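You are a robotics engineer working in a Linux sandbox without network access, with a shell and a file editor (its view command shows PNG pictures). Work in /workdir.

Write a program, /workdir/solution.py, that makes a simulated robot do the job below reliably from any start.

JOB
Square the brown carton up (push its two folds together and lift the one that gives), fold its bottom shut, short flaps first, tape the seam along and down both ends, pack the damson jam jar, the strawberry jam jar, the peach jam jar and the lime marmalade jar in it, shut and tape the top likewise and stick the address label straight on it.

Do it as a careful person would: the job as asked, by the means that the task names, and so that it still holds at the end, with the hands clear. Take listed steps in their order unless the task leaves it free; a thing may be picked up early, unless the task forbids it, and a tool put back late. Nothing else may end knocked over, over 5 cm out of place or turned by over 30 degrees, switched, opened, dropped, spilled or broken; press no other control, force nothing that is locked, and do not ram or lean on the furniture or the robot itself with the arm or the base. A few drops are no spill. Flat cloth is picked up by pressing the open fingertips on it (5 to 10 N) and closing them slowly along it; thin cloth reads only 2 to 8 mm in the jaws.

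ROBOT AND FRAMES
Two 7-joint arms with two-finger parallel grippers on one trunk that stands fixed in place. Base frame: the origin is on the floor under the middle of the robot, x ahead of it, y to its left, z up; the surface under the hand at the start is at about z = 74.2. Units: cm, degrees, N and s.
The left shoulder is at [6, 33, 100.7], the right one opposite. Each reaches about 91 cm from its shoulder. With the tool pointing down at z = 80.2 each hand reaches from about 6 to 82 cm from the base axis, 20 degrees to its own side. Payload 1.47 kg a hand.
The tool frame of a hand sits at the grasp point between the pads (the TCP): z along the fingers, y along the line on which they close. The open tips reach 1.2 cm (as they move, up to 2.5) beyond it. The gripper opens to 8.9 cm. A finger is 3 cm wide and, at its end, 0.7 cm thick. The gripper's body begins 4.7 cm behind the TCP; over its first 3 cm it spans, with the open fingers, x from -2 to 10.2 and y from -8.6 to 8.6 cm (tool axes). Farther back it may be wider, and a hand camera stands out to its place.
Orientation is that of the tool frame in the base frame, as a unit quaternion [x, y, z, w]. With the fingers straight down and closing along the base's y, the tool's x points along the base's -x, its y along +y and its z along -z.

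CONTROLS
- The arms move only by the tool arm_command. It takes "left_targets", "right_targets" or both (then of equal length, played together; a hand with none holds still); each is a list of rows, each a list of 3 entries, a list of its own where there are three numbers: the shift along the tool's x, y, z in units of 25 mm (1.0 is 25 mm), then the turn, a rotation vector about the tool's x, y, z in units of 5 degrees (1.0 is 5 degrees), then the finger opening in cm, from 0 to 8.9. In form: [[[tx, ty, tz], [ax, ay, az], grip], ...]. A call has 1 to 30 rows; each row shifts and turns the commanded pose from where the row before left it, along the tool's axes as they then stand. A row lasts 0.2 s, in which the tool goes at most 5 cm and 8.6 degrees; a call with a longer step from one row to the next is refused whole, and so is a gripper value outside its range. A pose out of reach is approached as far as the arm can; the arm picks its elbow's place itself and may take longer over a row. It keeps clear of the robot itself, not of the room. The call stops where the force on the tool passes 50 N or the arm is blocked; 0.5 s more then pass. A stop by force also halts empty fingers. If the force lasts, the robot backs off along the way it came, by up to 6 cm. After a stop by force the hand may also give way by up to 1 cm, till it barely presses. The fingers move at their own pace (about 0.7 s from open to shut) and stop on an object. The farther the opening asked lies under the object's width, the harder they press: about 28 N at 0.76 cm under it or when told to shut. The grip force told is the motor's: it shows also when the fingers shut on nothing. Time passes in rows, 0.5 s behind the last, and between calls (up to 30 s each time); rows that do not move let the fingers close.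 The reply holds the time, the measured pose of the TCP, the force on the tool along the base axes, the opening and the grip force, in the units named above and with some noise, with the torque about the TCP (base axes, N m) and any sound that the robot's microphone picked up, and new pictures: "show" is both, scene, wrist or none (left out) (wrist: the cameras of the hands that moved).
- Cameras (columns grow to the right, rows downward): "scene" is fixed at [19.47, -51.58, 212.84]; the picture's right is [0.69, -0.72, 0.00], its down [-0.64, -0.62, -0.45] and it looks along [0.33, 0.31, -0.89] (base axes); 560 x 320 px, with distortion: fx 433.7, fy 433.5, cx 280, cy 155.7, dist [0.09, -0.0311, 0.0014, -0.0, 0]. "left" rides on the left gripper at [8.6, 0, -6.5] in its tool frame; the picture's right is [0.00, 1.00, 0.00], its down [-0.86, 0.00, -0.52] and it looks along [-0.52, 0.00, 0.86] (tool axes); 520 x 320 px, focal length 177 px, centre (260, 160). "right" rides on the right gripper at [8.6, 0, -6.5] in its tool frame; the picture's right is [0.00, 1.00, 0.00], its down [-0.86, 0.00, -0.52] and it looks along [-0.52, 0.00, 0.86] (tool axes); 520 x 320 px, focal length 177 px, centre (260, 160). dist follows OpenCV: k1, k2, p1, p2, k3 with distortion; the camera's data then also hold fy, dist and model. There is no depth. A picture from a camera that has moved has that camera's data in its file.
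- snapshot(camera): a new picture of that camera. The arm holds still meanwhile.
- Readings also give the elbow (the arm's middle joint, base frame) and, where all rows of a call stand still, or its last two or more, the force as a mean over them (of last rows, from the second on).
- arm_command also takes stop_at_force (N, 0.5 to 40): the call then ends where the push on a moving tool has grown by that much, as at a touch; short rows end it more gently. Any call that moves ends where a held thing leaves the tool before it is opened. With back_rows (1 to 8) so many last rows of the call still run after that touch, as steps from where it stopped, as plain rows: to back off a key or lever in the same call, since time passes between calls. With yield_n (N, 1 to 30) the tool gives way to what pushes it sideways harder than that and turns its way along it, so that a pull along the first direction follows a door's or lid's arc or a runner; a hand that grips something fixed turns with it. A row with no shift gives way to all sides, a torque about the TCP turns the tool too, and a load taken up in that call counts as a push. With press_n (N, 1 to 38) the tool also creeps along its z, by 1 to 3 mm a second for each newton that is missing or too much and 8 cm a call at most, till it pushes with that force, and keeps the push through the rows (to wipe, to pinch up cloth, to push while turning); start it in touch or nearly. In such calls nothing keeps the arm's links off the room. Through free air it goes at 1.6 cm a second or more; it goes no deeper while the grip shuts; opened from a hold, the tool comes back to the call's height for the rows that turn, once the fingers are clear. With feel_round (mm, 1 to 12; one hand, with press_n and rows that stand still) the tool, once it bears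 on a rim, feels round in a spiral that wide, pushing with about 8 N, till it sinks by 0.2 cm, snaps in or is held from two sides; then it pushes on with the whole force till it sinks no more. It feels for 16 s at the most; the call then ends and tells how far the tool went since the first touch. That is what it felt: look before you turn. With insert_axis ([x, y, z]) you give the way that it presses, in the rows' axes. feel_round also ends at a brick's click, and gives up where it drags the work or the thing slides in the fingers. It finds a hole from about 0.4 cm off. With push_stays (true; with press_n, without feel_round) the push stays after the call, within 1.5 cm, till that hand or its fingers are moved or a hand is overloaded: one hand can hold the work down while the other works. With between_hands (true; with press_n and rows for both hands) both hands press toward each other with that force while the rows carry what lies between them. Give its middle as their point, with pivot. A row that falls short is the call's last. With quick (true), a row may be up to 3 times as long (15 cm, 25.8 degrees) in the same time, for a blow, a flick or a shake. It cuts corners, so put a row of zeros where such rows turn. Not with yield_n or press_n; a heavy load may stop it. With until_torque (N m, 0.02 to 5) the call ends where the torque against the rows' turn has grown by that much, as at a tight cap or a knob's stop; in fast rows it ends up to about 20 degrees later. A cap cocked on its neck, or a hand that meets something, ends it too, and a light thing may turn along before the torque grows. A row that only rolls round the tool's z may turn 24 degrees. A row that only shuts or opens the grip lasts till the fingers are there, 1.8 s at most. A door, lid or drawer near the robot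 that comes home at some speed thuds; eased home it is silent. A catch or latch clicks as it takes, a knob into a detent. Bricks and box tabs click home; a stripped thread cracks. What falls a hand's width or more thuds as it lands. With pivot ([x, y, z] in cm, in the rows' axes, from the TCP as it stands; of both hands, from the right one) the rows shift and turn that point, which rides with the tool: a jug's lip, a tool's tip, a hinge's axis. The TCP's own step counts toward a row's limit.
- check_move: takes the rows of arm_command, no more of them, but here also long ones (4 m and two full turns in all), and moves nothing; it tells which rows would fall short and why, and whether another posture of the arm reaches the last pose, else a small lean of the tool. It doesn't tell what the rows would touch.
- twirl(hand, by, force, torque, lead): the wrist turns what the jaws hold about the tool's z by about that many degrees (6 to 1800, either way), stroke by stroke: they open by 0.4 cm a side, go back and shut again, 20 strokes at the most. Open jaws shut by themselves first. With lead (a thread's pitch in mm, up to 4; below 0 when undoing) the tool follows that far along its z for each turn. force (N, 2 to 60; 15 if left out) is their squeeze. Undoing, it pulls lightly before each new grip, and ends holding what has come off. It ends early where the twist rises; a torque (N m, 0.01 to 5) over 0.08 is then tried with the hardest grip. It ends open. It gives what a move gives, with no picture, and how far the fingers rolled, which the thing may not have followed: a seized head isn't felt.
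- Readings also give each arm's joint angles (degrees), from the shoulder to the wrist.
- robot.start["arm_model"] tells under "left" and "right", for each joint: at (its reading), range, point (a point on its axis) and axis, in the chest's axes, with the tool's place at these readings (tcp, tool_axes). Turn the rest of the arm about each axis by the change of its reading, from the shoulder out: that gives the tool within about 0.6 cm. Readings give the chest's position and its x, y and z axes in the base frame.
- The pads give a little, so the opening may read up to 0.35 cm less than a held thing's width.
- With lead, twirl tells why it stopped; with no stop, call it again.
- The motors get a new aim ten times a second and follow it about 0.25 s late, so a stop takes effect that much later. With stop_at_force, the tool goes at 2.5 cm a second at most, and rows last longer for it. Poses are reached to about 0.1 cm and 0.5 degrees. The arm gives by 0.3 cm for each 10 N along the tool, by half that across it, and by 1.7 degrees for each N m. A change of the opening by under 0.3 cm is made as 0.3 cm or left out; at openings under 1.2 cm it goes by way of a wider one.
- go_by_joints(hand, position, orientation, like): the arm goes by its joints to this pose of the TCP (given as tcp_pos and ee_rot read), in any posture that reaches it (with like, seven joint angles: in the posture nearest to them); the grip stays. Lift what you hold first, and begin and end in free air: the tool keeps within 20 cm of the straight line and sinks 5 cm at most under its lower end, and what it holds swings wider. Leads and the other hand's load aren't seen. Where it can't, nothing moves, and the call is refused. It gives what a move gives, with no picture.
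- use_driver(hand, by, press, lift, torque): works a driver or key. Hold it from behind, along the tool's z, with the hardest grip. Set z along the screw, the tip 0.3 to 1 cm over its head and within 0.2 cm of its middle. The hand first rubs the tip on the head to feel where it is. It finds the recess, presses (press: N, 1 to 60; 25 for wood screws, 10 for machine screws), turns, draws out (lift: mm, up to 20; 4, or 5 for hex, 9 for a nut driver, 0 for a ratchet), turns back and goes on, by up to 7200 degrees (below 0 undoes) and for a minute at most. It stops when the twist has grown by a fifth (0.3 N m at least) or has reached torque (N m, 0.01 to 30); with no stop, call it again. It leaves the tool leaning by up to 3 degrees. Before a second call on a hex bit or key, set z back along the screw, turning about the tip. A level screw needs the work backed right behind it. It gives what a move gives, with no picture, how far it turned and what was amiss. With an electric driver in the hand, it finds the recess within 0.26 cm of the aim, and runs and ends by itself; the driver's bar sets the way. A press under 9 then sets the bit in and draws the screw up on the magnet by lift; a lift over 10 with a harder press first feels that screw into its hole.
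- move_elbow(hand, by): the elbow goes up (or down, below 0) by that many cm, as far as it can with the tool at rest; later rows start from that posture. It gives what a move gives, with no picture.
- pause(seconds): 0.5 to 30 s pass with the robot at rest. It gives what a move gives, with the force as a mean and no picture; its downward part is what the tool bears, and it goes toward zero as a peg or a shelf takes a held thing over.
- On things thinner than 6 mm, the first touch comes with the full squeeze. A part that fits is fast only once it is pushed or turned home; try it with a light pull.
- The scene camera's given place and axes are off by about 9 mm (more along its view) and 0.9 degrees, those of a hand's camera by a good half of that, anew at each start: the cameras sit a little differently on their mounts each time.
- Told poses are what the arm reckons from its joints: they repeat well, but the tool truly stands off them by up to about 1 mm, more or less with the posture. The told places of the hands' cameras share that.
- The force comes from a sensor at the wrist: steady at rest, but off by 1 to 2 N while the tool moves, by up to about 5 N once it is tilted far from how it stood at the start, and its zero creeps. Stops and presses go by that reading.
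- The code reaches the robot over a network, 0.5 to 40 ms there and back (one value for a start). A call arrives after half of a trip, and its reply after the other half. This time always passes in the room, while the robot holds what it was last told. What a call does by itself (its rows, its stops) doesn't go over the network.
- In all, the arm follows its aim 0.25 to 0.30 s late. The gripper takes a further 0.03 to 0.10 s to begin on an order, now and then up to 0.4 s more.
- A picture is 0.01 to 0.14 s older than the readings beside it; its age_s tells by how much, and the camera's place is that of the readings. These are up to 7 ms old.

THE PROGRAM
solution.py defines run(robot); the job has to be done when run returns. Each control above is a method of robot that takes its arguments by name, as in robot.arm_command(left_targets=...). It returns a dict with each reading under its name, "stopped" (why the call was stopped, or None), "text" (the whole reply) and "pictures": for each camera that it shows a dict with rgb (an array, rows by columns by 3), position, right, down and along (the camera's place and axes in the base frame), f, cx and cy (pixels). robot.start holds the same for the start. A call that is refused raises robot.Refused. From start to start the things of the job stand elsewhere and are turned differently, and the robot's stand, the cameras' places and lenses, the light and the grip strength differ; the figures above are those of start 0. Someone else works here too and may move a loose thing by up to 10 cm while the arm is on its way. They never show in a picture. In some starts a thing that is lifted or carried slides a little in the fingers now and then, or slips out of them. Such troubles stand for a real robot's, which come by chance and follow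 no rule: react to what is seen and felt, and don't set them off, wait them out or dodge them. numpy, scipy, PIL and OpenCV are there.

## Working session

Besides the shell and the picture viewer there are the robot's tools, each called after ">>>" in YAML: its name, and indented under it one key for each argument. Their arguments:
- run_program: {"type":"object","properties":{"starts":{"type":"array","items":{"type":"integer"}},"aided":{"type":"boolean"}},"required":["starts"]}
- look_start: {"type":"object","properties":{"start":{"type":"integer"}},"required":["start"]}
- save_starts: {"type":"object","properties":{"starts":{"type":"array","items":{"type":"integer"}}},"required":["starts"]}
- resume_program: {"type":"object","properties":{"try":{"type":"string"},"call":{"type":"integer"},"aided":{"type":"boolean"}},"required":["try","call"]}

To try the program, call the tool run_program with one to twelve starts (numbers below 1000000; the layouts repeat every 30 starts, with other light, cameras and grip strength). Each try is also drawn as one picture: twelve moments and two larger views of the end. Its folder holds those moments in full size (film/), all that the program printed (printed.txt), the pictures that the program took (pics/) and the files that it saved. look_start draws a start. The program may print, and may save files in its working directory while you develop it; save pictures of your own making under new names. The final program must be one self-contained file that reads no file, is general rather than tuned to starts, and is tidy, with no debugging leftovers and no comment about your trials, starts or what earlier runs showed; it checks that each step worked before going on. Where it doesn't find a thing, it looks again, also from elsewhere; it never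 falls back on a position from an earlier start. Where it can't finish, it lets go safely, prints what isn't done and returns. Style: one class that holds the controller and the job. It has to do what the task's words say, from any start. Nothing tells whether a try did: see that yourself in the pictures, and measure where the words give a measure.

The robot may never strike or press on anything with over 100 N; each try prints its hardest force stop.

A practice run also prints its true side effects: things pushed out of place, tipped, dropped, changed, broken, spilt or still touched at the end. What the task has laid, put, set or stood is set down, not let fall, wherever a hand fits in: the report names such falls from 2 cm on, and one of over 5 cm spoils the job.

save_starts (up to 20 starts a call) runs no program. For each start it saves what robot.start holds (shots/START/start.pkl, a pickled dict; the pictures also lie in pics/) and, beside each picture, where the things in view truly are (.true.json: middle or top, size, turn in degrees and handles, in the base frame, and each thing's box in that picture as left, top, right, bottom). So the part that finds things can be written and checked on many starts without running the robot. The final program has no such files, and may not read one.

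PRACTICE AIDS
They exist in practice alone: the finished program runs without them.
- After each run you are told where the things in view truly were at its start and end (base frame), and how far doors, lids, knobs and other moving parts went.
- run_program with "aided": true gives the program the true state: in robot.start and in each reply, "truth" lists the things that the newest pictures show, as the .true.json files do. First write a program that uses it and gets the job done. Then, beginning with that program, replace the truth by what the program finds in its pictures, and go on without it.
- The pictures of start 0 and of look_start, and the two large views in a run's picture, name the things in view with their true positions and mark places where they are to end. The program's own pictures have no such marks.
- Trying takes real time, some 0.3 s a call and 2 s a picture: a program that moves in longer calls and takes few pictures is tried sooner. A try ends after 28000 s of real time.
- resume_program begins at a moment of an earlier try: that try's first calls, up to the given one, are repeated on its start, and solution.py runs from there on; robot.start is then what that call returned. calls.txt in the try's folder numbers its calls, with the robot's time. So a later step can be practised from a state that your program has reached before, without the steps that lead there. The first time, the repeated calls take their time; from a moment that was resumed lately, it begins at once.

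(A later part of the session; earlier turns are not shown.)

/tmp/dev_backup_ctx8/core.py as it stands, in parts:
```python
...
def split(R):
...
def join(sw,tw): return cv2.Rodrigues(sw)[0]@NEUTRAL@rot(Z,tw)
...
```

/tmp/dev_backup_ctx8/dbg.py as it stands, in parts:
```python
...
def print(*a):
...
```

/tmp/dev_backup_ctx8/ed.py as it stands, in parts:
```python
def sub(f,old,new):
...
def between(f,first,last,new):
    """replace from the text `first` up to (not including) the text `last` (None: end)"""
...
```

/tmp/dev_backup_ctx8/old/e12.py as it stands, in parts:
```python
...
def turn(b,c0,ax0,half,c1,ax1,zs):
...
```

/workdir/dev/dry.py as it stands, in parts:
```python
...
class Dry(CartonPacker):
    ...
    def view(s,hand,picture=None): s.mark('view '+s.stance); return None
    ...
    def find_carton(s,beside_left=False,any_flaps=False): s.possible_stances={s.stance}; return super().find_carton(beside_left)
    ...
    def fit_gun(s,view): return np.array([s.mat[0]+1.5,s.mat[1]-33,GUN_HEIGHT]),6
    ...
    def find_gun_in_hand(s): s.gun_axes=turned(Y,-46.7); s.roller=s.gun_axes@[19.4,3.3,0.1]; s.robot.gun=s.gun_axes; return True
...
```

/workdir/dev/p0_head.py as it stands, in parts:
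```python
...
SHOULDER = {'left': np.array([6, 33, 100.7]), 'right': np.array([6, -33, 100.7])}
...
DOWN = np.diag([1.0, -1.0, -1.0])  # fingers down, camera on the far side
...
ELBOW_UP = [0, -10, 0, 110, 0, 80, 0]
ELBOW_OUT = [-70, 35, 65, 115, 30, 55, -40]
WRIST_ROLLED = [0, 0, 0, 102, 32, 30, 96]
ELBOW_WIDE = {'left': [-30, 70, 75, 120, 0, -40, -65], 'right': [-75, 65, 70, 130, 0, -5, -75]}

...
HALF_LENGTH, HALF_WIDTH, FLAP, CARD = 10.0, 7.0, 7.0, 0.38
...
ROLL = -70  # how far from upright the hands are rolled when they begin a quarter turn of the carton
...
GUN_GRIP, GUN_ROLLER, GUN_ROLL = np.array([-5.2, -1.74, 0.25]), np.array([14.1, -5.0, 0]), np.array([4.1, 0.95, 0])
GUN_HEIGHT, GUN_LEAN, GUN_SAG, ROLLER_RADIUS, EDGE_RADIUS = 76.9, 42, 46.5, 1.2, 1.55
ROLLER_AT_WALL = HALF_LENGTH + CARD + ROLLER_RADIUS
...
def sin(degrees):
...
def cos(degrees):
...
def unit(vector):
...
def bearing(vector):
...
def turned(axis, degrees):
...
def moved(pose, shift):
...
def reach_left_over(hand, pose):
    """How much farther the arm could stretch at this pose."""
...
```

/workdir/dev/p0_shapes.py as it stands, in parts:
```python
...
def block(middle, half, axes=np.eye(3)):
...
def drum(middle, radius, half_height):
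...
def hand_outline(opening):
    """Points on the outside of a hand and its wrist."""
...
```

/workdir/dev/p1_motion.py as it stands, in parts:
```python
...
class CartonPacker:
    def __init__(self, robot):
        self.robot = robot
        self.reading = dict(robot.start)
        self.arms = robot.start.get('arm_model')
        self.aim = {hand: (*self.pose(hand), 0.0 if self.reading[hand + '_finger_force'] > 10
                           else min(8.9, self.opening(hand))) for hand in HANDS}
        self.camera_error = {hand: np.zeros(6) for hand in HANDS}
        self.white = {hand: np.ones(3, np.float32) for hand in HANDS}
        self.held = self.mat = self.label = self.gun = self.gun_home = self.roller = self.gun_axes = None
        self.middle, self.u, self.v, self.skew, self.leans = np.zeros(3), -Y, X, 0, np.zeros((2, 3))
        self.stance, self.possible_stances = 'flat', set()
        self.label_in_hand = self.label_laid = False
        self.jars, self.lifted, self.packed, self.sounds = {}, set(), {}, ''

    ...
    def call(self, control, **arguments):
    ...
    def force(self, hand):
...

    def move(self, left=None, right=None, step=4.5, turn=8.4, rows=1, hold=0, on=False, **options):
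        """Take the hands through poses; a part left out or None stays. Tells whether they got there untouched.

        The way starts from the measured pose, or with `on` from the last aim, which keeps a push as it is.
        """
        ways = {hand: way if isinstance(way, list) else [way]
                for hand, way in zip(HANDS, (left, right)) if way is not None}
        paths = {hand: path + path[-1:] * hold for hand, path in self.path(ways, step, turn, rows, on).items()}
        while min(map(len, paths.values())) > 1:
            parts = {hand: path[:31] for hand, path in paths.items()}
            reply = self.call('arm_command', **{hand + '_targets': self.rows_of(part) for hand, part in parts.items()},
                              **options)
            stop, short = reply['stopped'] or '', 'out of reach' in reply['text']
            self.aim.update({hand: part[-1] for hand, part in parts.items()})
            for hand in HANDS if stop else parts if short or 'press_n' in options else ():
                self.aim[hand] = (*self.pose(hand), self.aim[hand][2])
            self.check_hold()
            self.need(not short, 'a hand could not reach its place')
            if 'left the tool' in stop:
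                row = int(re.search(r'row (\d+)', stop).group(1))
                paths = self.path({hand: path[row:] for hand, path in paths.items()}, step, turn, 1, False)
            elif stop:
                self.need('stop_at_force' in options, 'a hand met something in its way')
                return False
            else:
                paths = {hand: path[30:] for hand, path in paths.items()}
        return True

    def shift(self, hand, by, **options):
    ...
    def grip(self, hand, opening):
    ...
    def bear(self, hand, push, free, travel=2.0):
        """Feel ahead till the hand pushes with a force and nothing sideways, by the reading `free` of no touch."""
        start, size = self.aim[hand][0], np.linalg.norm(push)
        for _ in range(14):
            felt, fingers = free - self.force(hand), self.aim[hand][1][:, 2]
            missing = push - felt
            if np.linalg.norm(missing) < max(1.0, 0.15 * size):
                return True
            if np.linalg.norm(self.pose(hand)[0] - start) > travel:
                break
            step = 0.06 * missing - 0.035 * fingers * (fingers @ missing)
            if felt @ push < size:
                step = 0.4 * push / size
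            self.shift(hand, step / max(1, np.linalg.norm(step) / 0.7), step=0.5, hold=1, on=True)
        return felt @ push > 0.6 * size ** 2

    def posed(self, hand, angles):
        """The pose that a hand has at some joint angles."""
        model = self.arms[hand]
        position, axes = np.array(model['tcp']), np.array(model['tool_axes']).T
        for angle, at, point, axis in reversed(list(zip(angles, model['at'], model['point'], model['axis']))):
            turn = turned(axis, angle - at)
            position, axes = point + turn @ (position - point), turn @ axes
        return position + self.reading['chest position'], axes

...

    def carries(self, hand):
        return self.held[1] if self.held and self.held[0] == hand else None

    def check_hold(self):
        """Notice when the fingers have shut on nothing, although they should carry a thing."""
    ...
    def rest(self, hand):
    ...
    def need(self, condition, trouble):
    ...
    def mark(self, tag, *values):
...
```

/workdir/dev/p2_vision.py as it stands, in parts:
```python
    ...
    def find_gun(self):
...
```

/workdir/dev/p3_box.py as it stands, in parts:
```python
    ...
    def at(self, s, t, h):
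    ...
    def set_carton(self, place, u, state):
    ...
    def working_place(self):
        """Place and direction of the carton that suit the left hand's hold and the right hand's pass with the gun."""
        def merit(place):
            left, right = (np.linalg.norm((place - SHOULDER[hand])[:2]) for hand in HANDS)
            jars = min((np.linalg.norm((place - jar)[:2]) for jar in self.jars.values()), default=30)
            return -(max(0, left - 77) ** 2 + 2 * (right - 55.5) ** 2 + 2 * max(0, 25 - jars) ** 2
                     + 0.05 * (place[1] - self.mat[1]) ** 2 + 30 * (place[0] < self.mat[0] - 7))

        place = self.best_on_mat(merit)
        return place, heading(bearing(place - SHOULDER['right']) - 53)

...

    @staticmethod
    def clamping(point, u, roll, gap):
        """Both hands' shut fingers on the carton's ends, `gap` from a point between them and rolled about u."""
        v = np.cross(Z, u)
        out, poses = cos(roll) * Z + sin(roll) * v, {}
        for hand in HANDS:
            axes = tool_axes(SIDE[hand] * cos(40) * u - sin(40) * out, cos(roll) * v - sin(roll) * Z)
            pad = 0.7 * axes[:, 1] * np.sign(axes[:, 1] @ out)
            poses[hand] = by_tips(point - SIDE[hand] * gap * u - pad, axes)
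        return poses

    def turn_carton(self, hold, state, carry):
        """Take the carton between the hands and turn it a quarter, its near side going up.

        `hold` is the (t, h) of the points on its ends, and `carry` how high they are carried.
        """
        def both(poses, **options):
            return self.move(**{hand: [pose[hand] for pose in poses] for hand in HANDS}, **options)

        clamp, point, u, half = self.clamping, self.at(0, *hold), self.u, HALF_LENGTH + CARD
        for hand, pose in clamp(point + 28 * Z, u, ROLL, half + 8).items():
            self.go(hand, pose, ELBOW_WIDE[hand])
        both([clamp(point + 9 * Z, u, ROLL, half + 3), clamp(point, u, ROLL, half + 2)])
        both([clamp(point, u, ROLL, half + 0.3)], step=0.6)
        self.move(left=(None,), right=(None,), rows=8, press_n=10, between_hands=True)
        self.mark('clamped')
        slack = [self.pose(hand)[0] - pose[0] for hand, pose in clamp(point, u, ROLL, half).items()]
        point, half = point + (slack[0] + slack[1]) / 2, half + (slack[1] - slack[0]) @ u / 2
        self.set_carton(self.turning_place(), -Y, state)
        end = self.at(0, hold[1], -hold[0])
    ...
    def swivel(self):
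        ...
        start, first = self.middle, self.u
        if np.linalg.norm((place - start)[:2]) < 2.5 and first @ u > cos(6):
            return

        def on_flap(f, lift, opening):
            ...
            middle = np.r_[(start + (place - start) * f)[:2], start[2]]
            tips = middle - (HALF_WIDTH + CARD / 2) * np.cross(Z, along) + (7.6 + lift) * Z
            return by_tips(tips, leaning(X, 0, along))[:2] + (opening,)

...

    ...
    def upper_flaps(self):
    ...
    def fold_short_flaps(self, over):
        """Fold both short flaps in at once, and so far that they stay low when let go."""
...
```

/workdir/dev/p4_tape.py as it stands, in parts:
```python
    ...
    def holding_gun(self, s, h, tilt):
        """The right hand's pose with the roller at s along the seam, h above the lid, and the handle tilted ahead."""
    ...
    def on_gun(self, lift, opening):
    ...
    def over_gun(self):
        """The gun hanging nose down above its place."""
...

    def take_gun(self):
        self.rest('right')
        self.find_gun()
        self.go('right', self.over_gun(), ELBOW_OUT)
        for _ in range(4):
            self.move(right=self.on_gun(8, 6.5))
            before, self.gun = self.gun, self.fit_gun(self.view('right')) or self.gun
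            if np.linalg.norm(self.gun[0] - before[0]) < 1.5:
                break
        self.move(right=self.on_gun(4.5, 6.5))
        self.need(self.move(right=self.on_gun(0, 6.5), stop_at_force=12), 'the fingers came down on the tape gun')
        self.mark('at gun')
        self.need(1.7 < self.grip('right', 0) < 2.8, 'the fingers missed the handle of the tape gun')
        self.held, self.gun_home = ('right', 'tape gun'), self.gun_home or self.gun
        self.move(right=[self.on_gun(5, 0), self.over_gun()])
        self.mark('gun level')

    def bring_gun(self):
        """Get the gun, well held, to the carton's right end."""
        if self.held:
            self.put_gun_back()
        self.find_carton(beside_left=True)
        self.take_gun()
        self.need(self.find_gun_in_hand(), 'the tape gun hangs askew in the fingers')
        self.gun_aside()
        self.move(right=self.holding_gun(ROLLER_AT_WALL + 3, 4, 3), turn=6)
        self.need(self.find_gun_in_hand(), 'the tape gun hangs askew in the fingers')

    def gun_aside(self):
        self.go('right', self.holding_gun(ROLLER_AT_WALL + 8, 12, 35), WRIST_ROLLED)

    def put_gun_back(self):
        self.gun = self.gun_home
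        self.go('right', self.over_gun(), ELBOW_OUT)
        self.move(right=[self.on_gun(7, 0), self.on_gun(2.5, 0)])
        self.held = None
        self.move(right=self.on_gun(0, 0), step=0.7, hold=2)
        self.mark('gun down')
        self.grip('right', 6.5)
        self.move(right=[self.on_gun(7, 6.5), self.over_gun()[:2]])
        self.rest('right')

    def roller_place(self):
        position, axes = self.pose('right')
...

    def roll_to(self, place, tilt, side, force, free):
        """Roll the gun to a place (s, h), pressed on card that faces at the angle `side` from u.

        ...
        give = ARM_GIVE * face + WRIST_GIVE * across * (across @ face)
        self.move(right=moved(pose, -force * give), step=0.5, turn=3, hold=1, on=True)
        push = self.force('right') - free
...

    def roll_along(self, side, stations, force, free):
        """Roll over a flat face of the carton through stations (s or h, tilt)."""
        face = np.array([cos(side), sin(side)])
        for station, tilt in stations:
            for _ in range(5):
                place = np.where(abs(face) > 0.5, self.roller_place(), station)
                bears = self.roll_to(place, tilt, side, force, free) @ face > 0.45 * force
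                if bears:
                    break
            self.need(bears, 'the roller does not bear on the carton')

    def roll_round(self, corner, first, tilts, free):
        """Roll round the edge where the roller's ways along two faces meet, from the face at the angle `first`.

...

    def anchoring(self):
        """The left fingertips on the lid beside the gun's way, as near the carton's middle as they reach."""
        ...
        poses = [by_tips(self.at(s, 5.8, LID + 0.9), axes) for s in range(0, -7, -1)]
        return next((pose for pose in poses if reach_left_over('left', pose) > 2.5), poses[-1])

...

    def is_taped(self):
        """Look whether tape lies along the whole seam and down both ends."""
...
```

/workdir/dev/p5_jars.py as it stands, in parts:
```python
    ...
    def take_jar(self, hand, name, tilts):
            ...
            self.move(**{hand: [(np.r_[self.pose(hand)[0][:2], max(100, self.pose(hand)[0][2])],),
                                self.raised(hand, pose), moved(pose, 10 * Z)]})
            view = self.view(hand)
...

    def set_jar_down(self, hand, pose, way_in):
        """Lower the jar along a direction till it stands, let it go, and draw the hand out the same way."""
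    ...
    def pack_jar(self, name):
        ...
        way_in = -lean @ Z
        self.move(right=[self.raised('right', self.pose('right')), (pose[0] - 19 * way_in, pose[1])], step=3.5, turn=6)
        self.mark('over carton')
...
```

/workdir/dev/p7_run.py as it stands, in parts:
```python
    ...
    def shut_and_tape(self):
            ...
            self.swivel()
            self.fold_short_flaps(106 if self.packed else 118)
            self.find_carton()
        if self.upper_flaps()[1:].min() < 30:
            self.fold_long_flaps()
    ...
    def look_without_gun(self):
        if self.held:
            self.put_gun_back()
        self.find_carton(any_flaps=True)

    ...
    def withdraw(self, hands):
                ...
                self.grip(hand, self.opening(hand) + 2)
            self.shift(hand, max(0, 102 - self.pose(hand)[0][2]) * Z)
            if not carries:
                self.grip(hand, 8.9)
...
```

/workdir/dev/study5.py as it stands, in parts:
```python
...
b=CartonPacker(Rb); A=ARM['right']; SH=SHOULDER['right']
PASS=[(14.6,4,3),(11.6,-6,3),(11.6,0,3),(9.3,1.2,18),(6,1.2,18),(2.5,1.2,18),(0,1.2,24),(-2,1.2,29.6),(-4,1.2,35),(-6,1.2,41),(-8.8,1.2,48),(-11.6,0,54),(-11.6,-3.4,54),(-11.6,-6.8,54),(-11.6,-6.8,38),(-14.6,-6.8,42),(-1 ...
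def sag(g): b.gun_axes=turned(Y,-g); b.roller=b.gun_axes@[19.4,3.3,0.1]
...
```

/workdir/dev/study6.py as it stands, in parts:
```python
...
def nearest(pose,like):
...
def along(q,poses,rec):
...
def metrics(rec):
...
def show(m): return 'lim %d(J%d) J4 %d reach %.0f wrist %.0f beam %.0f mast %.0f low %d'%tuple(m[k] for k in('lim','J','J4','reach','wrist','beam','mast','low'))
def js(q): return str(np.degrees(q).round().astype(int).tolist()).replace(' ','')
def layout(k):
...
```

```bash
cd /workdir && cat > /tmp/e1.py <<'E'
exec(open('/workdir/dev/ed.py').read())
sub('p0_head.py',"""ELBOW_OUT = [-70, 35, 65, 115, 30, 55, -40]
WRIST_ROLLED = [0, 0, 0, 102, 32, 30, 96]
""","""ELBOW_FOR_TAPING = [-40, 10, 12, 100, 0, 60, -30]
""")
sub('p1_motion.py',"""        self.arms = robot.start.get('arm_model')
""","")
sub('p1_motion.py','''    def move(self, left=None, right=None, step=4.5, turn=8.4, rows=1, hold=0, on=False, **options):
        """Take the hands through poses; a part left out or None stays. Tells whether they got there untouched.

        The way starts from the measured pose, or with `on` from the last aim, which keeps a push as it is.
        """''','''    def move(self, left=None, right=None, step=4.5, turn=8.4, rows=1, hold=0, on=False, must=True, **options):
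        """Take the hands through poses; a part left out or None stays. Tells whether they got there untouched.

        The way starts from the measured pose, or with `on` from the last aim, which keeps a push as it is.
        Without `must`, it is no trouble if a hand stops short.
        """''')
sub('p1_motion.py',"""            self.need(not short, 'a hand could not reach its place')
            if 'left the tool' in stop:""","""            if 'left the tool' in stop:""")
sub('p1_motion.py',"""            elif stop:
                self.need('stop_at_force' in options, 'a hand met something in its way')
                return False
""","""            elif stop or short:
                self.need(not (must and short), 'a hand could not reach its place')
                self.need(not must or 'stop_at_force' in options, 'a hand met something in its way')
                return False
""")
sub('p1_motion.py',"""step=0.5, hold=1, on=True)
        return felt""","""step=0.5, hold=1, on=True, must=False)
        return felt""")
between('p1_motion.py',"    def posed(","    def carries(",'''    @staticmethod
    def raised(hand, pose, height):
        """A pose brought to a height, and drawn toward the shoulder as far as the arm's length asks."""
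        pose = (np.r_[pose[0][:2], height], *pose[1:])
        while reach_left_over(hand, pose) < 2.5:
            pose = moved(pose, unit((SHOULDER[hand] - pose[0]) * [1, 1, 0]))
        return pose

    def rise(self, hand, height):
        if self.pose(hand)[0][2] < height - 1:
            self.move(**{hand: self.raised(hand, self.pose(hand), height)}, must=False)

    def go(self, hand, pose, like):
        """Take a hand through free air to a pose, in the arm's posture that is nearest to some joint angles."""
        self.rise(hand, 107)
        try:
            reply = self.call('go_by_joints', hand=hand, position=pose[0].tolist(), like=list(like),
                              orientation=Rotation.from_matrix(pose[1]).as_quat().tolist())
        except Refusal:
            self.move(**{hand: pose[:2]})
        else:
            self.aim[hand] = (*self.pose(hand), self.aim[hand][2])
            self.check_hold()
            self.need(not reply['stopped'], 'a hand met something in its way')

''')
between('p5_jars.py',"    @staticmethod\n    def raised(","    def set_jar_down(","")
sub('p5_jars.py',"self.raised(hand, pose), moved","self.raised(hand, pose, 99), moved")
sub('p5_jars.py',"self.raised('right', self.pose('right'))","self.raised('right', self.pose('right'), 99)")
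sub('p3_box.py',"2 * (right - 55.5) ** 2","2 * (right - 57.5) ** 2")
sub('p3_box.py',"SHOULDER['right']) - 53)","SHOULDER['right']) - 51.5)")
sub('p3_box.py',"first @ u > cos(6):","first @ u > cos(4):")
sub('p3_box.py',"tips = middle - (HALF_WIDTH + CARD / 2) * np.cross(Z, along) + (7.6 + lift) * Z","tips = middle - (HALF_WIDTH + CARD / 2 - 3 * sin(self.upper_flaps()[1])) * np.cross(Z, along) + (7.6 + lift) * Z")
sub('p3_box.py',"""        both([clamp(point + 9 * Z, u, ROLL, half + 3), clamp(point, u, ROLL, half + 2)])
""","""        both([clamp(point + 9 * Z, u, ROLL, half + 3)])
        self.need(both([clamp(point, u, ROLL, half + 2)], stop_at_force=10), 'a hand came down on the carton')
""")
between('p4_tape.py',"    def take_gun(","    def roller_place(",'''    def take_gun(self):
        self.go('right', self.over_gun(), ELBOW_FOR_TAPING)
        for _ in range(4):
            self.move(right=self.on_gun(8, 6.5))
            before, self.gun = self.gun, self.fit_gun(self.view('right')) or self.gun
            if np.linalg.norm(self.gun[0] - before[0]) < 1.5:
                break
        self.move(right=self.on_gun(4.5, 6.5))
        self.need(self.move(right=self.on_gun(0, 6.5), stop_at_force=12), 'the fingers came down on the tape gun')
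        self.mark('at gun')
        self.need(1.7 < self.grip('right', 0) < 2.8, 'the fingers missed the handle of the tape gun')
        self.held, self.gun_home = ('right', 'tape gun'), self.gun_home or self.gun
        self.move(right=[self.on_gun(5, 0), self.over_gun()])
        self.mark('gun level')

    def gun_aside(self):
        return self.holding_gun(ROLLER_AT_WALL + 8, 12, 35)

    def bring_gun(self):
        """Get the gun, well held, to the carton's right end."""
        if self.held:
            self.put_gun_down()
        self.find_carton(beside_left=True)
        self.rest('right')
        self.find_gun()
        self.take_gun()
        self.need(self.find_gun_in_hand(), 'the tape gun hangs askew in the fingers')
        self.move(right=[self.gun_aside(), self.holding_gun(ROLLER_AT_WALL + 3, 4, 3)], turn=6)
        self.need(self.find_gun_in_hand(), 'the tape gun hangs askew in the fingers')

    def put_gun_down(self):
        self.gun = self.gun_home
        self.move(right=self.over_gun(), turn=6)
        self.move(right=[self.on_gun(7, 0), self.on_gun(2.5, 0)])
        self.held = None
        self.move(right=self.on_gun(0, 0), step=0.7, hold=2)
        self.mark('gun down')
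        self.grip('right', 6.5)
        self.move(right=[self.on_gun(7, 6.5), self.over_gun()[:2]])
        self.rest('right')

    def put_gun_back(self):
        """Lay the gun where it was taken from, and see that it lies there."""
        while self.gun_home:
            if self.held:
                self.put_gun_down()
            self.find_gun()
            if np.linalg.norm(self.gun[0] - self.gun_home[0]) < 2 and cos(self.gun[1] - self.gun_home[1]) > cos(12):
                self.gun_home = None
            else:
                self.take_gun()

''')
between('p4_tape.py',"    def roll_along(","    def roll_round(",'''    def roll_along(self, side, stations, force, free):
        """Roll over a flat face of the carton through stations (s or h, tilt). Tells whether the roller bears on it."""
        face = np.array([cos(side), sin(side)])
        for station, tilt in stations:
            for _ in range(4):
                place = np.where(abs(face) > 0.5, self.roller_place(), station)
                push = self.roll_to(place, tilt, side, force, free) @ face
                bears = push > 0.45 * force or (push > 0.2 * force and (place - self.roller_place()) @ face < 0.1)
                if bears:
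                    break
        return bears

''')
sub('p4_tape.py',"step=0.5, turn=3, hold=1, on=True)","step=0.5, turn=3, hold=1, on=True, must=False)")
between('p4_tape.py',"        return next((pose for pose in poses if reach_left_over","    def is_taped(",'''        return next((pose for pose in poses if reach_left_over('left', pose) > 7), poses[-1])

    def tape_seam(self):
        """Roll the tape up the right end, along the seam and down the left end, and cut it there.

        Once the tape sticks, the gun is tied to the carton, so the pass goes on to the cut whatever happens.
        """
        u, v, gun, wall = self.u, self.v, self.holding_gun, ROLLER_AT_WALL
        self.move(right=[gun(wall + 2, -6, 3), gun(wall + 1.3, -6, 3)], step=2, hold=2)
        free = self.force('right')
        self.need(self.roll_along(0, [(-6, 3)] * 2, 6, free), 'the roller does not bear on the carton')
        self.roll_along(0, [(h, 3) for h in (-4.5, -3, -1.5)], 6, free)
        middle = self.roller_place()[0] - wall
        self.roll_round(np.array([middle + wall, ROLLER_RADIUS + 0.2]), 0, (3, 18), free)
        self.roll_along(90, [(s, 18) for s in (9.3, 8, 6.3, 4.4, 2.5)], 9, free)
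        self.mark('half way')
        anchor = self.anchoring()
        self.move(left=[(self.pose('left')[0] + 2.5 * Z - 1.5 * u,), moved(anchor, 3 * Z - 5 * u), moved(anchor, 1.2 * Z)],
                  step=3, hold=2, on=True, must=False)
        self.bear('left', -22 * Z, self.force('left'), travel=3)
        self.mark('anchored')
        self.roll_along(90, [(middle + s, 24 - 2.8 * s) for s in (0, -2, -4, -6, -7.5, -8.8)], 8, free)
        self.roll_round(np.array([middle - wall, self.roller_place()[1]]), 90, (48, 54), free)
        self.roll_along(180, [(h, 54) for h in (-0.9, -2.4, -3.9, -5.4)], 6, free)
        self.mark('down near wall')
        self.sounds = ''
        for tilt in (54, 48, 44, 41, 38, 35):
            if 'snap' not in self.sounds:
                self.roll_along(180, [(-6.8, tilt)], 5, free)
        self.mark('tilted')
        self.move(right=gun(middle - wall - 3, -6.8, 42), step=1, hold=2, on=True, must=False)
        self.mark('off wall')
        self.move(right=[gun(-wall - 3, 4, 42), gun(-wall, 12, 42)], step=2, must=False)
        self.mark('cut')
        self.move(left=[moved(anchor, 4 * Z - 2 * u), moved(anchor, 10 * Z - 9 * u + 8 * v)], on=True, must=False)
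        self.rest('left')
        self.move(right=self.gun_aside(), turn=6)

''')
sub('p7_run.py',"""            self.fold_short_flaps(106 if self.packed else 118)
            self.find_carton()""","""            self.fold_short_flaps(106 if self.packed else 118)
            self.find_carton(any_flaps=True)
            self.need(self.upper_flaps()[0] > 30, 'the short flaps sprang back')""")
sub('p7_run.py',"""        if self.held:
            self.put_gun_back()
        self.find_carton(any_flaps=True)""","""        self.put_gun_back()
        self.find_carton(any_flaps=True)""")
sub('p7_run.py',"""            self.shift(hand, max(0, 102 - self.pose(hand)[0][2]) * Z)
""","""            self.rise(hand, 102)
""")
E
python3 /tmp/e1.py && cat > dev/study8.py <<'E'
exec(open('/workdir/dev/study6.py').read().split("if __name__=='__main__':\n    sag(45)")[0])
sag(45)
GP=np.vstack([drum(GUN_ROLL,6,2.7)[::6],block(GUN_ROLLER,[1.5,1.5,2.7]),block([-9.2,-1.74,0],[6.1,1.4,1.4]),block([12,-1,0],[3,5,2.7])])
def clear(rec):
    g=[]
    for q,_ in rec:
        p,R=A.fk(q)[:2]; turn=b.gun_axes@DOWN; pts=p+((GP-GUN_GRIP)@turn.T)@R.T; pts=np.vstack([pts,p+hand_outline(2)@R.T])
        def gap(m,h,yaw=0): be=abs((pts-m)@turned(Z,yaw))-h; return np.linalg.norm(np.maximum(be,0),axis=1).min()
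        g.append([gap(b.at(0,0,-5),[10.4,7.4,10],bearing(b.u)),pts[:,2].min()-74,gap(b.mat+[33,0,10],[15,80,10])])
    return np.min(g,0)
for k in (0,1,3,5,6,9,10,14,19,20,13,28):
  for stance in ('on flaps','upright'):
    layout(k)
    if stance=='upright': b.jars={}
    place_,u=b.working_place(); b.set_carton(place_,turned(Z,3*(stance!='upright'))@u,stance)
    q=nearest(b.over_gun(),ELBOW_FOR_TAPING); r0=[]; qg=along(q,[b.on_gun(8,0),b.on_gun(0,0)],r0); q=along(qg,[b.on_gun(5,0),b.over_gun()],r0)
    r1=[]; q1=along(q,[b.gun_aside(),b.holding_gun(*PASS[0])],r1)
    r2=[]; q2=along(q1,[b.holding_gun(*p) for p in PASS[1:]],r2)
    r3=[]; q3=along(q2,[b.gun_aside(),b.over_gun()],r3); r4=[]; q4=along(q3,[b.on_gun(7,0),b.on_gun(0,0)],r4)
    m=metrics(r0+r1+r2+r3+r4)
    print(k,stance[:2],'d %.0f'%np.linalg.norm((b.middle-SH)[:2]),js(q1),show(m),'clear',clear(r1),clear(r3))
E
python3 dev/study8.py
```

```text
0 on d 57 [-22,28,25,68,28,62,111] lim 29(J7) J4 159 reach 5 wrist 25 beam 12 mast 18 low 121 clear [ 3.8 11.9  0.2] [ 9.9 10.8  1.2]
0 up d 57 [-23,25,24,83,34,51,105] lim -158(J7) J4 144 reach 9 wrist 32 beam 5 mast 5 low 111 clear [ 3.8 11.6  0. ] [ 9.9 10.8  0. ]
1 on d 56 [-26,24,25,74,31,61,109] lim 36(J7) J4 161 reach 7 wrist 23 beam 11 mast 17 low 119 clear [ 3.8 11.9  0. ] [ 9.9 10.8  0.2]
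1 up d 57 [-24,24,26,85,34,50,104] lim -152(J7) J4 145 reach 10 wrist 31 beam 6 mast 7 low 111 clear [ 3.8 11.6  0. ] [ 9.9 10.8  0. ]
3 on d 56 [-25,25,26,73,30,61,109] lim 36(J7) J4 161 reach 6 wrist 23 beam 11 mast 17 low 119 clear [ 3.8 11.9  0. ] [ 9.9 10.8  0.1]
3 up d 57 [-24,24,26,85,34,50,104] lim -152(J7) J4 145 reach 10 wrist 31 beam 6 mast 7 low 111 clear [ 3.8 11.6  0. ] [ 9.9 10.8  0. ]
5 on d 55 [-28,23,24,75,32,61,108] lim 43(J7) J4 162 reach 7 wrist 23 beam 11 mast 16 low 119 clear [ 3.8 11.8  0. ] [ 9.9 10.8  0.4]
5 up d 55 [-28,21,24,88,37,51,102] lim -142(J7) J4 147 reach 11 wrist 30 beam 4 mast 6 low 111 clear [ 3.8 11.6  0. ] [ 9.9 10.8  0. ]
6 on d 58 [-19,29,27,67,27,62,112] lim 22(J7) J4 160 reach 5 wrist 24 beam 11 mast 19 low 122 clear [ 3.8 11.9  0.2] [ 9.9 10.8  1.2]
6 up d 58 [-20,26,26,82,32,50,106] lim -169(J7) J4 143 reach 9 wrist 32 beam 6 mast 7 low 111 clear [ 3.8 11.6  0. ] [ 9.9 10.8  0. ]
9 on d 57 [-25,25,15,71,35,63,107] lim 57(J7) J4 161 reach 6 wrist 23 beam 12 mast 15 low 119 clear [ 3.8 11.9  0.2] [ 9.9 10.8  1.2]
9 up d 57 [-25,22,15,85,40,52,101] lim -1448(J6) J4 146 reach 10 wrist 16 beam 6 mast 3 low 71 clear [ 3.8 11.6  0. ] [  0.  -48.    0.3]
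10 on d 58 [-4,27,5,66,39,66,106] lim 26(J7) J4 162 reach 5 wrist 23 beam 10 mast 16 low 116 clear [ 3.8 11.9  1.8] [ 9.9 10.8  2.5]
10 up d 58 [-3,24,4,81,43,55,100] lim -16(J5) J4 156 reach 9 wrist 26 beam 11 mast 24 low 113 clear [ 3.8 11.6  0.2] [ 9.9 10.8  1.5]
14 on d 57 [-20,28,27,69,27,61,111] lim 31(J7) J4 160 reach 5 wrist 24 beam 11 mast 19 low 122 clear [ 3.8 11.8  0. ] [ 9.9 10.8  0.1]
14 up d 57 [-21,25,26,83,33,50,105] lim -163(J7) J4 144 reach 9 wrist 32 beam 6 mast 7 low 111 clear [ 3.8 11.6  0. ] [ 9.9 10.8  0. ]
19 on d 64 [-9,53,6,24,33,77,118] lim 22(J7) J4 156 reach 0 wrist 26 beam 15 mast 11 low 113 clear [ 3.7 11.8  2.9] [ 9.9 10.8  2.9]
19 up d 64 [-9,38,5,60,38,58,108] lim -6528(J5) J4 2449 reach 4 wrist 5 beam 0 mast 21 low 71 clear [ 3.8 11.6  2.5] [  9.9 -39.5   6.2]
20 on d 58 [-21,29,9,64,37,65,108] lim 53(J7) J4 160 reach 3 wrist 24 beam 14 mast 15 low 114 clear [ 3.8 11.8  2.8] [ 9.9 10.8  2.8]
20 up d 59 [-20,26,9,79,41,54,102] lim -1003(J5) J4 155 reach 3 wrist 11 beam 16 mast 18 low 83 clear [ 3.8 11.6  2.5] [5.5 4.5 4.7]
13 on d 59 [-14,31,7,61,37,66,109] lim 51(J7) J4 160 reach 4 wrist 24 beam 13 mast 16 low 116 clear [ 3.8 11.9  2.8] [ 9.9 10.8  2.8]
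13 up d 60 [-13,28,8,76,40,55,103] lim -2119(J7) J4 1255 reach 7 wrist 10 beam 8 mast 4 low 71 clear [ 3.8 11.6  2.3] [  7.4 -10.    3.9]
28 on d 58 [-23,29,7,65,38,65,108] lim 52(J7) J4 161 reach 3 wrist 24 beam 14 mast 14 low 114 clear [ 3.8 11.9  2.9] [ 9.9 10.8  2.9]
28 up d 59 [-20,26,9,79,41,54,102] lim -1003(J5) J4 155 reach 3 wrist 11 beam 16 mast 18 low 83 clear [ 3.8 11.6  2.5] [5.5 4.5 4.7]
```

```bash
cd /workdir && cat > /tmp/s9.py <<'E'
exec(open('/workdir/dev/study8.py').read().split("for k in (0,1,3")[0])
for k,stance in ((0,'upright'),(20,'upright'),(0,'on flaps')):
    layout(k)
    if stance=='upright': b.jars={}
    place_,u=b.working_place(); b.set_carton(place_,turned(Z,3*(stance!='upright'))@u,stance)
    q=nearest(b.over_gun(),ELBOW_FOR_TAPING); print(k,stance,js(q))
    for p in [(19.6,12,35)]+PASS+[(-6,12,36),(0,12,24),(8,12,18),(19.6,12,35)]:
        q=along(q,[b.holding_gun(*p)],[]); print('  ',p,js(q),A.fk(q)[2][3].round())
    q=along(q,[b.over_gun()],[]); print('   over',js(q))
E
python3 /tmp/s9.py | cut -c1-90 | pr -3 -t -w 230
```

```text
0 upright [-38,5,14,110,3,56,-25]					     20 upright [-38,41,10,57,-2,73,-30]					  0 on flaps [-38,5,14,110,3,56,-25]
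   (19.6, 12, 35) [-22,3,30,109,41,20,85] [ 13. -33. 130.]		     	(19.6, 12, 35) [-18,5,17,107,40,20,86] [ 14. -34. 129.]			     (19.6, 12, 35) [-23,3,29,99,34,31,91] [ 13. -33. 130.]
   (14.6, 4, 3) [-23,25,25,83,33,50,105] [ 22. -38. 125.]		     	(14.6, 4, 3) [-23,26,13,79,39,53,103] [ 23. -39. 125.]			     (14.6, 4, 3) [-22,28,26,68,28,62,111] [ 24. -38. 124.]
   (11.6, -6, 3) [-25,25,28,99,41,37,93] [ 22. -38. 125.]		     	(11.6, -6, 3) [-23,25,16,96,47,40,91] [ 22. -38. 125.]			     (11.6, -6, 3) [-25,23,28,91,36,46,100] [ 21. -37. 126.]
   (11.6, 0, 3) [-24,21,27,95,38,43,100] [ 21. -37. 126.]		     	(11.6, 0, 3) [-23,22,14,91,43,46,98] [ 21. -38. 126.]			     (11.6, 0, 3) [-25,21,28,84,33,53,105] [ 21. -37. 126.]
   (9.3, 1.2, 18) [-24,4,33,117,50,25,86] [ 13. -33. 130.]		     	(9.3, 1.2, 18) [-19,6,19,114,50,26,87] [ 14. -34. 129.]			     (9.3, 1.2, 18) [-25,1,32,109,44,36,93] [ 12. -33. 130.]
   (6, 1.2, 18) [-23,-1,34,122,55,25,85] [ 11. -32. 130.]		     	(6, 1.2, 18) [-18,1,20,119,52,24,87] [ 12. -33. 130.]			     (6, 1.2, 18) [-25,-4,32,114,47,36,92] [  9. -31. 130.]
   (2.5, 1.2, 18) [-22,-7,35,126,58,24,85] [  8. -30. 130.]		     	(2.5, 1.2, 18) [-17,-4,22,125,54,22,88] [  9. -32. 130.]		     (2.5, 1.2, 18) [-24,-10,33,119,51,36,92] [	 6. -30. 130.]
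   (0, 1.2, 24) [-17,-14,38,134,67,16,80] [  4. -29. 130.]		     	(0, 1.2, 24) [-13,-9,25,132,60,13,84] [	 6. -31. 130.]			     (0, 1.2, 24) [-20,-19,35,128,57,29,88] [  2. -28. 130.]
   (-2, 1.2, 29.6) [-12,-17,41,139,75,8,74] [  2. -29. 130.]		     	(-2, 1.2, 29.6) [-8,-13,28,138,67,3,79] [  4. -30. 130.]		     (-2, 1.2, 29.6) [-16,-26,37,135,61,23,86] [ -2. -27. 129.]
   (-4, 1.2, 35) [-5,-18,43,140,90,-3,61] [  1. -29. 130.]		     	(-4, 1.2, 35) [7,-12,24,139,85,-9,62] [	 5. -31. 130.]			     (-4, 1.2, 35) [-12,-31,40,141,66,16,85] [ -5. -27. 128.]
   (-6, 1.2, 41) [-21,-27,63,138,121,-2,38] [ -3. -25. 128.]		     	(-6, 1.2, 41) [33,-10,7,147,66,-25,82] [  6. -33. 130.]			     (-6, 1.2, 41) [-8,-35,45,146,70,7,84] [ -7. -27. 127.]
   (-8.8, 1.2, 48) [-25,-42,76,141,132,-1,38] [ -9. -20. 123.]		     	(-8.8, 1.2, 48) [38,-5,13,150,67,-39,86] [  7. -31. 130.]		     (-8.8, 1.2, 48) [-5,-40,55,151,73,-2,87] [-10. -27. 125.]
   (-11.6, 0, 54) [-26,-54,86,141,141,-2,40] [-13. -18. 118.]		     	(-11.6, 0, 54) [42,4,18,150,68,-53,90] [ 10. -27. 130.]			     (-11.6, 0, 54) [-4,-40,68,154,78,-12,90] [-11. -27. 124.]
   (-11.6, -3.4, 54) [-29,-60,92,142,147,3,42] [-14. -16. 115.]		     	(-11.6, -3.4, 54) [42,11,17,152,61,-58,98] [ 13. -25. 129.]		     (-11.6, -3.4, 54) [0,-23,68,157,69,-31,96] [ -3. -28. 129.]
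   (-11.6, -6.8, 54) [-31,-66,97,143,152,6,43] [-14. -14. 112.]		     	(-11.6, -6.8, 54) [42,18,17,152,56,-63,104] [ 15. -23. 127.]		     (-11.6, -6.8, 54) [-11,-9,80,158,62,-45,100] [  3. -27. 130.]
   (-11.6, -6.8, 38) [-32,-42,82,144,135,9,43] [ -7. -19. 123.]		     	(-11.6, -6.8, 38) [32,-1,13,156,47,-36,110] [  9. -30. 130.]		     (-11.6, -6.8, 38) [16,-23,35,158,46,-15,110] [ -2. -32. 129.]
   (-14.6, -6.8, 42) [-28,-48,87,143,141,4,44] [-10. -18. 121.]		     	(-14.6, -6.8, 42) [37,4,19,154,59,-45,105] [ 10. -28. 130.]		     (-14.6, -6.8, 42) [5,-29,55,160,54,-15,113] [ -6. -30. 128.]
   (-14.6, 4, 42) [-1,-24,60,135,125,-20,39] [ -4. -28. 129.]		     	(-14.6, 4, 42) [38,-11,19,139,97,-35,61] [  4. -32. 130.]		     (-14.6, 4, 42) [-3,-52,48,150,50,16,114] [-15. -28. 122.]
   (-11.6, 12, 42) [24,-17,30,121,136,-31,13] [	 1. -32. 130.]		     	(-11.6, 12, 42) [40,-14,9,121,122,-36,24] [  4. -34. 130.]		     (-11.6, 12, 42) [-8,-51,39,139,43,28,112] [-13. -27. 122.]
   (-6, 12, 36) [38,-12,1,110,157,-30,-17] [  5. -34. 130.]		     	(-6, 12, 36) [47,-11,-15,109,148,-31,-9] [  7. -34. 130.]		     (-6, 12, 36) [-10,-38,33,132,43,30,106] [ -8. -28. 126.]
   (0, 12, 24) [48,4,-41,90,211,-44,-71] [ 13. -31. 130.]		     	(0, 12, 24) [54,10,-63,88,222,-47,-78] [ 14. -30. 129.]			     (0, 12, 24) [-15,-20,26,115,40,42,104] [  1. -29. 130.]
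   (8, 12, 18) [23,30,-43,60,239,-67,-82] [ 24. -29. 124.]		     	(8, 12, 18) [17,37,-56,55,250,-73,-82] [ 26. -31. 122.]			     (8, 12, 18) [-19,-1,23,96,35,49,105] [ 11. -32. 130.]
   (19.6, 12, 35) [22,27,-41,70,240,-51,-102] [ 23. -30. 125.]		     	(19.6, 12, 35) [19,34,-55,66,252,-57,-103] [ 25. -31. 123.]		     (19.6, 12, 35) [-18,3,24,99,35,31,91] [ 13. -33. 130.]
   over [-9,41,-33,59,207,-77,-218]					     	over [1208,-406,-142,-1023,2137,76,338]					     over [-33,5,9,110,4,56,-25]
```

```bash
cd /workdir && cat > /tmp/s9.py <<'E'
exec(open('/workdir/dev/study8.py').read().split("for k in (0,1,3")[0])
import sys
BACK=[b_ for b_ in [(19.6,12,35)]]
def trial(k,stance,like,drel=0,shift=0):
    layout(k)
    if stance=='upright': b.jars={}
    place_,u=b.working_place(); place_=place_+shift*unit((place_-SH)*[1,1,0]); b.set_carton(place_,turned(Z,drel+3*(stance!='upright'))@u,stance)
    q=nearest(b.over_gun(),like); r=[]
    q1=along(q,[b.gun_aside(),b.holding_gun(*PASS[0])],r); q2=along(q1,[b.holding_gun(*p) for p in PASS[1:15]],r); n=len(r)
    q3=along(q2,[b.holding_gun(*p) for p in PASS[15:]+BACK]+[b.over_gun()],r)
    sv=[np.linalg.svd(jac(A,x[0]))[1][-1] for x in r]; m=metrics(r)
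    return '%s sv%.2f/%.2f J4 %d lim %d mast %d'%(js(q2),min(sv[:n]),min(sv[n:]),m['J4'],m['lim'],m['mast'])
for stance in ('upright','on flaps'):
  for like in ([-5,5,-25,105,0,60,-30],[-25,10,-5,100,0,60,-30],[-40,10,12,100,0,60,-30],[-60,15,40,105,15,58,-30]):
    for drel in (-5,0,6):
        print(stance[:2],like[2],drel,'|',*[trial(k,stance,like,drel)+' |' for k in (0,20)])
E
python3 /tmp/s9.py
```

```text
up -25 -5 | [-36,-23,87,156,30,-23,142] sv0.09/0.16 J4 156 lim 23 mast 5 | [-50,-25,88,155,18,-23,152] sv0.08/0.14 J4 155 lim 14 mast 4 |
up -25 0 | [7,-4,48,158,45,-35,114] sv0.06/0.10 J4 158 lim -74 mast 22 | [-15,-3,59,156,44,-34,113] sv0.06/0.07 J4 156 lim 20 mast 9 |
up -25 6 | [-17,-28,62,146,151,7,7] sv0.03/0.11 J4 150 lim -7 mast 9 | [-31,-26,65,144,151,8,7] sv0.03/0.04 J4 413 lim -6885 mast 5 |
up -5 -5 | [-39,-16,94,154,46,-27,125] sv0.09/0.16 J4 154 lim 41 mast 6 | [-51,-21,92,154,31,-24,139] sv0.08/0.15 J4 154 lim 27 mast 5 |
up -5 0 | [55,-3,0,157,49,-37,109] sv0.02/0.08 J4 157 lim 0 mast 24 | [29,-1,16,156,47,-36,110] sv0.03/0.01 J4 2116 lim -1082 mast 23 |
up -5 6 | [-20,-31,66,147,145,9,17] sv0.07/0.13 J4 150 lim 0 mast 8 | [-31,-27,65,144,151,8,7] sv0.06/0.02 J4 199 lim -3073 mast 5 |
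up 12 -5 | [-47,-9,104,151,56,-32,113] sv0.07/0.10 J4 152 lim -37 mast 9 | [-53,-17,97,153,42,-26,129] sv0.08/0.15 J4 153 lim 38 mast 6 |
up 12 0 | [-32,-42,82,144,135,9,43] sv0.05/0.10 J4 144 lim -71 mast 5 | [32,-1,13,156,47,-36,110] sv0.01/0.01 J4 962 lim -31907 mast 6 |
up 12 6 | [-23,-38,70,150,137,14,31] sv0.11/0.12 J4 151 lim 2 mast 8 | [-33,-30,68,146,145,10,16] sv0.07/0.00 J4 526 lim -1720 mast 5 |
up 40 -5 | [-37,-55,89,142,119,13,72] sv0.09/0.08 J4 142 lim -37 mast 3 | [-59,-12,105,151,51,-29,118] sv0.08/0.07 J4 151 lim 48 mast 6 |
up 40 0 | [-33,-52,83,147,126,17,59] sv0.14/0.09 J4 146 lim -74 mast 5 | [-45,-40,83,142,136,9,40] sv0.04/0.03 J4 733 lim -1343 mast 1 |
up 40 6 | [-28,-52,76,153,127,24,50] sv0.19/0.08 J4 155 lim 24 mast 7 | [-36,-36,72,148,137,14,29] sv0.11/0.00 J4 878 lim -13643 mast 4 |
on -25 -5 | [-7,-29,51,157,15,-11,146] sv0.20/0.23 J4 160 lim 19 mast 10 | [-21,-27,51,156,2,-11,156] sv0.18/0.19 J4 159 lim 9 mast 7 |
on -25 0 | [11,-26,34,161,24,-13,130] sv0.17/0.19 J4 165 lim 38 mast 14 | [-2,-24,34,160,16,-14,135] sv0.17/0.19 J4 164 lim 33 mast 11 |
on -25 6 | [33,-28,9,166,19,-14,122] sv0.15/0.18 J4 169 lim 49 mast 23 | [21,-26,7,164,14,-15,125] sv0.15/0.17 J4 168 lim 46 mast 21 |
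on -5 -5 | [-7,-27,56,155,38,-11,127] sv0.19/0.23 J4 158 lim 38 mast 11 | [-20,-26,54,155,20,-11,141] sv0.19/0.19 J4 158 lim 24 mast 7 |
on -5 0 | [14,-24,35,159,40,-14,116] sv0.14/0.15 J4 161 lim 54 mast 16 | [1,-23,35,159,30,-14,124] sv0.15/0.17 J4 162 lim 47 mast 13 |
on -5 6 | [38,-27,8,164,36,-15,107] sv0.07/0.13 J4 168 lim 48 mast 23 | [26,-25,7,163,28,-15,114] sv0.09/0.14 J4 167 lim 49 mast 21 |
on 12 -5 | [-7,-26,59,153,55,-11,112] sv0.14/0.17 J4 154 lim 55 mast 11 | [-20,-25,57,154,35,-12,129] sv0.19/0.18 J4 156 lim 37 mast 8 |
on 12 0 | [16,-23,35,158,46,-15,110] sv0.07/0.13 J4 159 lim 49 mast 17 | [3,-22,35,158,38,-15,116] sv0.13/0.15 J4 159 lim 55 mast 14 |
on 12 6 | [-8,-41,52,153,104,14,56] sv0.09/0.08 J4 158 lim 39 mast 12 | [42,-23,-1,159,56,-19,87] sv0.03/0.02 J4 7282 lim -5787 mast 6 |
on 40 -5 | [-27,-52,73,146,97,16,84] sv0.09/0.14 J4 148 lim 49 mast 7 | [-20,-24,60,152,50,-12,116] sv0.16/0.18 J4 154 lim 51 mast 9 |
on 40 0 | [-24,-55,68,150,103,23,74] sv0.13/0.17 J4 152 lim 44 mast 9 | [36,-15,10,151,72,-24,81] sv0.04/0.02 J4 454 lim -250 mast 15 |
on 40 6 | [-22,-58,60,155,105,32,64] sv0.18/0.22 J4 159 lim 42 mast 10 | [-19,-38,52,151,106,13,53] sv0.09/0.07 J4 157 lim 37 mast 7 |
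```

```bash
cd /workdir && cat > /tmp/s10.py <<'E'
exec(open('/workdir/dev/study8.py').read().split("for k in (0,1,3")[0])
import sys
stance=sys.argv[1]; PL={}
for k in (0,5,13,20):
    layout(k)
    if stance=='upright': b.jars={}
    PL[k]=b.working_place()
def trial(k,j3,drel,shift):
    layout(k); place_,u=PL[k]; place_=place_+shift*unit((place_-SH)*[1,1,0]); b.set_carton(place_,turned(Z,drel)@u,stance)
    q=nearest(b.over_gun(),[-29-0.9*j3,10,j3,100,0,60,-30]); r=[]
    q2=along(q,[b.gun_aside()]+[b.holding_gun(*p) for p in PASS[:15]],r); n=len(r)
    q3=along(q2,[b.holding_gun(*p) for p in PASS[15:]]+[b.gun_aside(),b.over_gun()],r)
    sv=[np.linalg.svd(jac(A,x[0]))[1][-1] for x in r[::2]]; m=metrics(r[::2])
    return min(sv),m['lim'],m['J4'],m['mast'],m['beam']
J=(-25,-13,0,12,24)
for shift in (0,2.5):
  for drel in (-11,-8,-5,-2,1):
    row=[]
    for j3 in J:
        R=np.array([trial(k,j3,drel,shift) for k in PL]); row.append('%.2f %3d %d %2d %2d'%(R[:,0].min(),max(-99,R[:,1].min()),min(999,R[:,2].max()),R[:,3].min(),R[:,4].min()))
    print(stance[:2],'d+%.1f rel %.1f'%(shift,drel-51.5),' | '.join(row),flush=True)
E
(python3 /tmp/s10.py upright > /tmp/o1 &  python3 /tmp/s10.py "on flaps" > /tmp/o2; wait); echo "J3: -25 -13 0 12 24 ; sv lim J4 mast beam"; cat /tmp/o1 /tmp/o2
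```

```text
J3: -25 -13 0 12 24 ; sv lim J4 mast beam
up d+0.0 rel -62.5 0.07 -45 154  2  7 | 0.08 -26 153  2  7 | 0.08 -12 151  2  6 | 0.09  -1 149  2  5 | 0.06   9 148  2  4
up d+0.0 rel -59.5 0.08 -14 156  2  6 | 0.08  -4 155  2  6 | 0.09   6 153  3  6 | 0.09  16 151  3  5 | 0.06  26 152  4  5
up d+0.0 rel -56.5 0.07  10 158  4  7 | 0.07  18 157  4  7 | 0.07 -51 155  5  8 | 0.05 -51 154  6  9 | 0.04 -51 151  3  6
up d+0.0 rel -53.5 0.03  -8 159  9  8 | 0.01 -99 999 11  0 | 0.04 -99 157 23 13 | 0.02 -99 298  5  2 | 0.01 -99 151  5  0
up d+0.0 rel -50.5 0.01 -99 162  4 12 | 0.01 -99 999  6  3 | 0.01 -99 999  5  3 | 0.02 -99 999  2  5 | 0.00 -99 999  2  3
up d+2.5 rel -62.5 0.07 -81 151  1 10 | 0.06 -80 150  1  9 | 0.06 -79 149  2  8 | 0.06 -77 147  2  7 | 0.05 -68 145  1  6
up d+2.5 rel -59.5 0.05 -83 153  2  8 | 0.02 -99 152  2  2 | 0.05 -41 151  3  8 | 0.05 -21 149  3  8 | 0.06  -6 148  4  8
up d+2.5 rel -56.5 0.05 -15 155  3  8 | 0.05  -4 154  4  9 | 0.05   5 153  5  9 | 0.04 -38 151  5 10 | 0.06 -38 149  6 11
up d+2.5 rel -53.5 0.04  27 156  8 10 | 0.04  -7 153  9 11 | 0.00 -99 153  1  0 | 0.01 -99 414  8  3 | 0.02 -99 999  3  6
up d+2.5 rel -50.5 0.00 -99 999 25 14 | 0.01 -99 999  2  4 | 0.00 -99 999  4  7 | 0.01 -99 241  2  6 | 0.00 -99 227  1  6
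on d+0.0 rel -62.5 0.16 -43 152  5 12 | 0.17 -24 152  4 11 | 0.18  -9 150  4 10 | 0.18   0 148  3  9 | 0.16  10 147  3  7
on d+0.0 rel -59.5 0.17 -22 156  5 12 | 0.17  -8 155  5 11 | 0.18   3 153  5 10 | 0.18  14 151  5  9 | 0.12  23 150  4  7
on d+0.0 rel -56.5 0.17  -7 159  6 10 | 0.18   3 158  6 10 | 0.18  14 156  6  9 | 0.15  25 154  6  8 | 0.05  35 153  6  7
on d+0.0 rel -53.5 0.18   7 162  7 10 | 0.18  17 161  7 10 | 0.18  28 159  7  9 | 0.13  37 156  8  9 | 0.09  46 155  7  8
on d+0.0 rel -50.5 0.17  23 165  9  9 | 0.17  32 164 10  9 | 0.14  41 161 11  9 | 0.09  50 159 12 10 | 0.07 -22 304  9  7
on d+2.5 rel -62.5 0.15 -70 149  5 14 | 0.14 -69 149  5 13 | 0.14 -39 148  4 12 | 0.15 -19 146  4 11 | 0.14  -6 144  3  9
on d+2.5 rel -59.5 0.08 -76 153  6 14 | 0.14 -35 152  6 13 | 0.14 -15 151  5 12 | 0.15  -1 149  5 11 | 0.16   9 147  5 10
on d+2.5 rel -56.5 0.13 -28 156  4 12 | 0.14 -12 155  5 12 | 0.15   1 154  5 11 | 0.16  12 151  6 11 | 0.12  23 150  6 10
on d+2.5 rel -53.5 0.14  -4 160  6 12 | 0.14   7 158  6 11 | 0.15  18 157  7 11 | 0.16  28 154  8 11 | 0.08  37 153  9 12
on d+2.5 rel -50.5 0.15  17 162  8 11 | 0.15  27 161  9 11 | 0.14  36 159 11 11 | 0.11  45 156 12 12 | 0.08  53 156 12 12
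```

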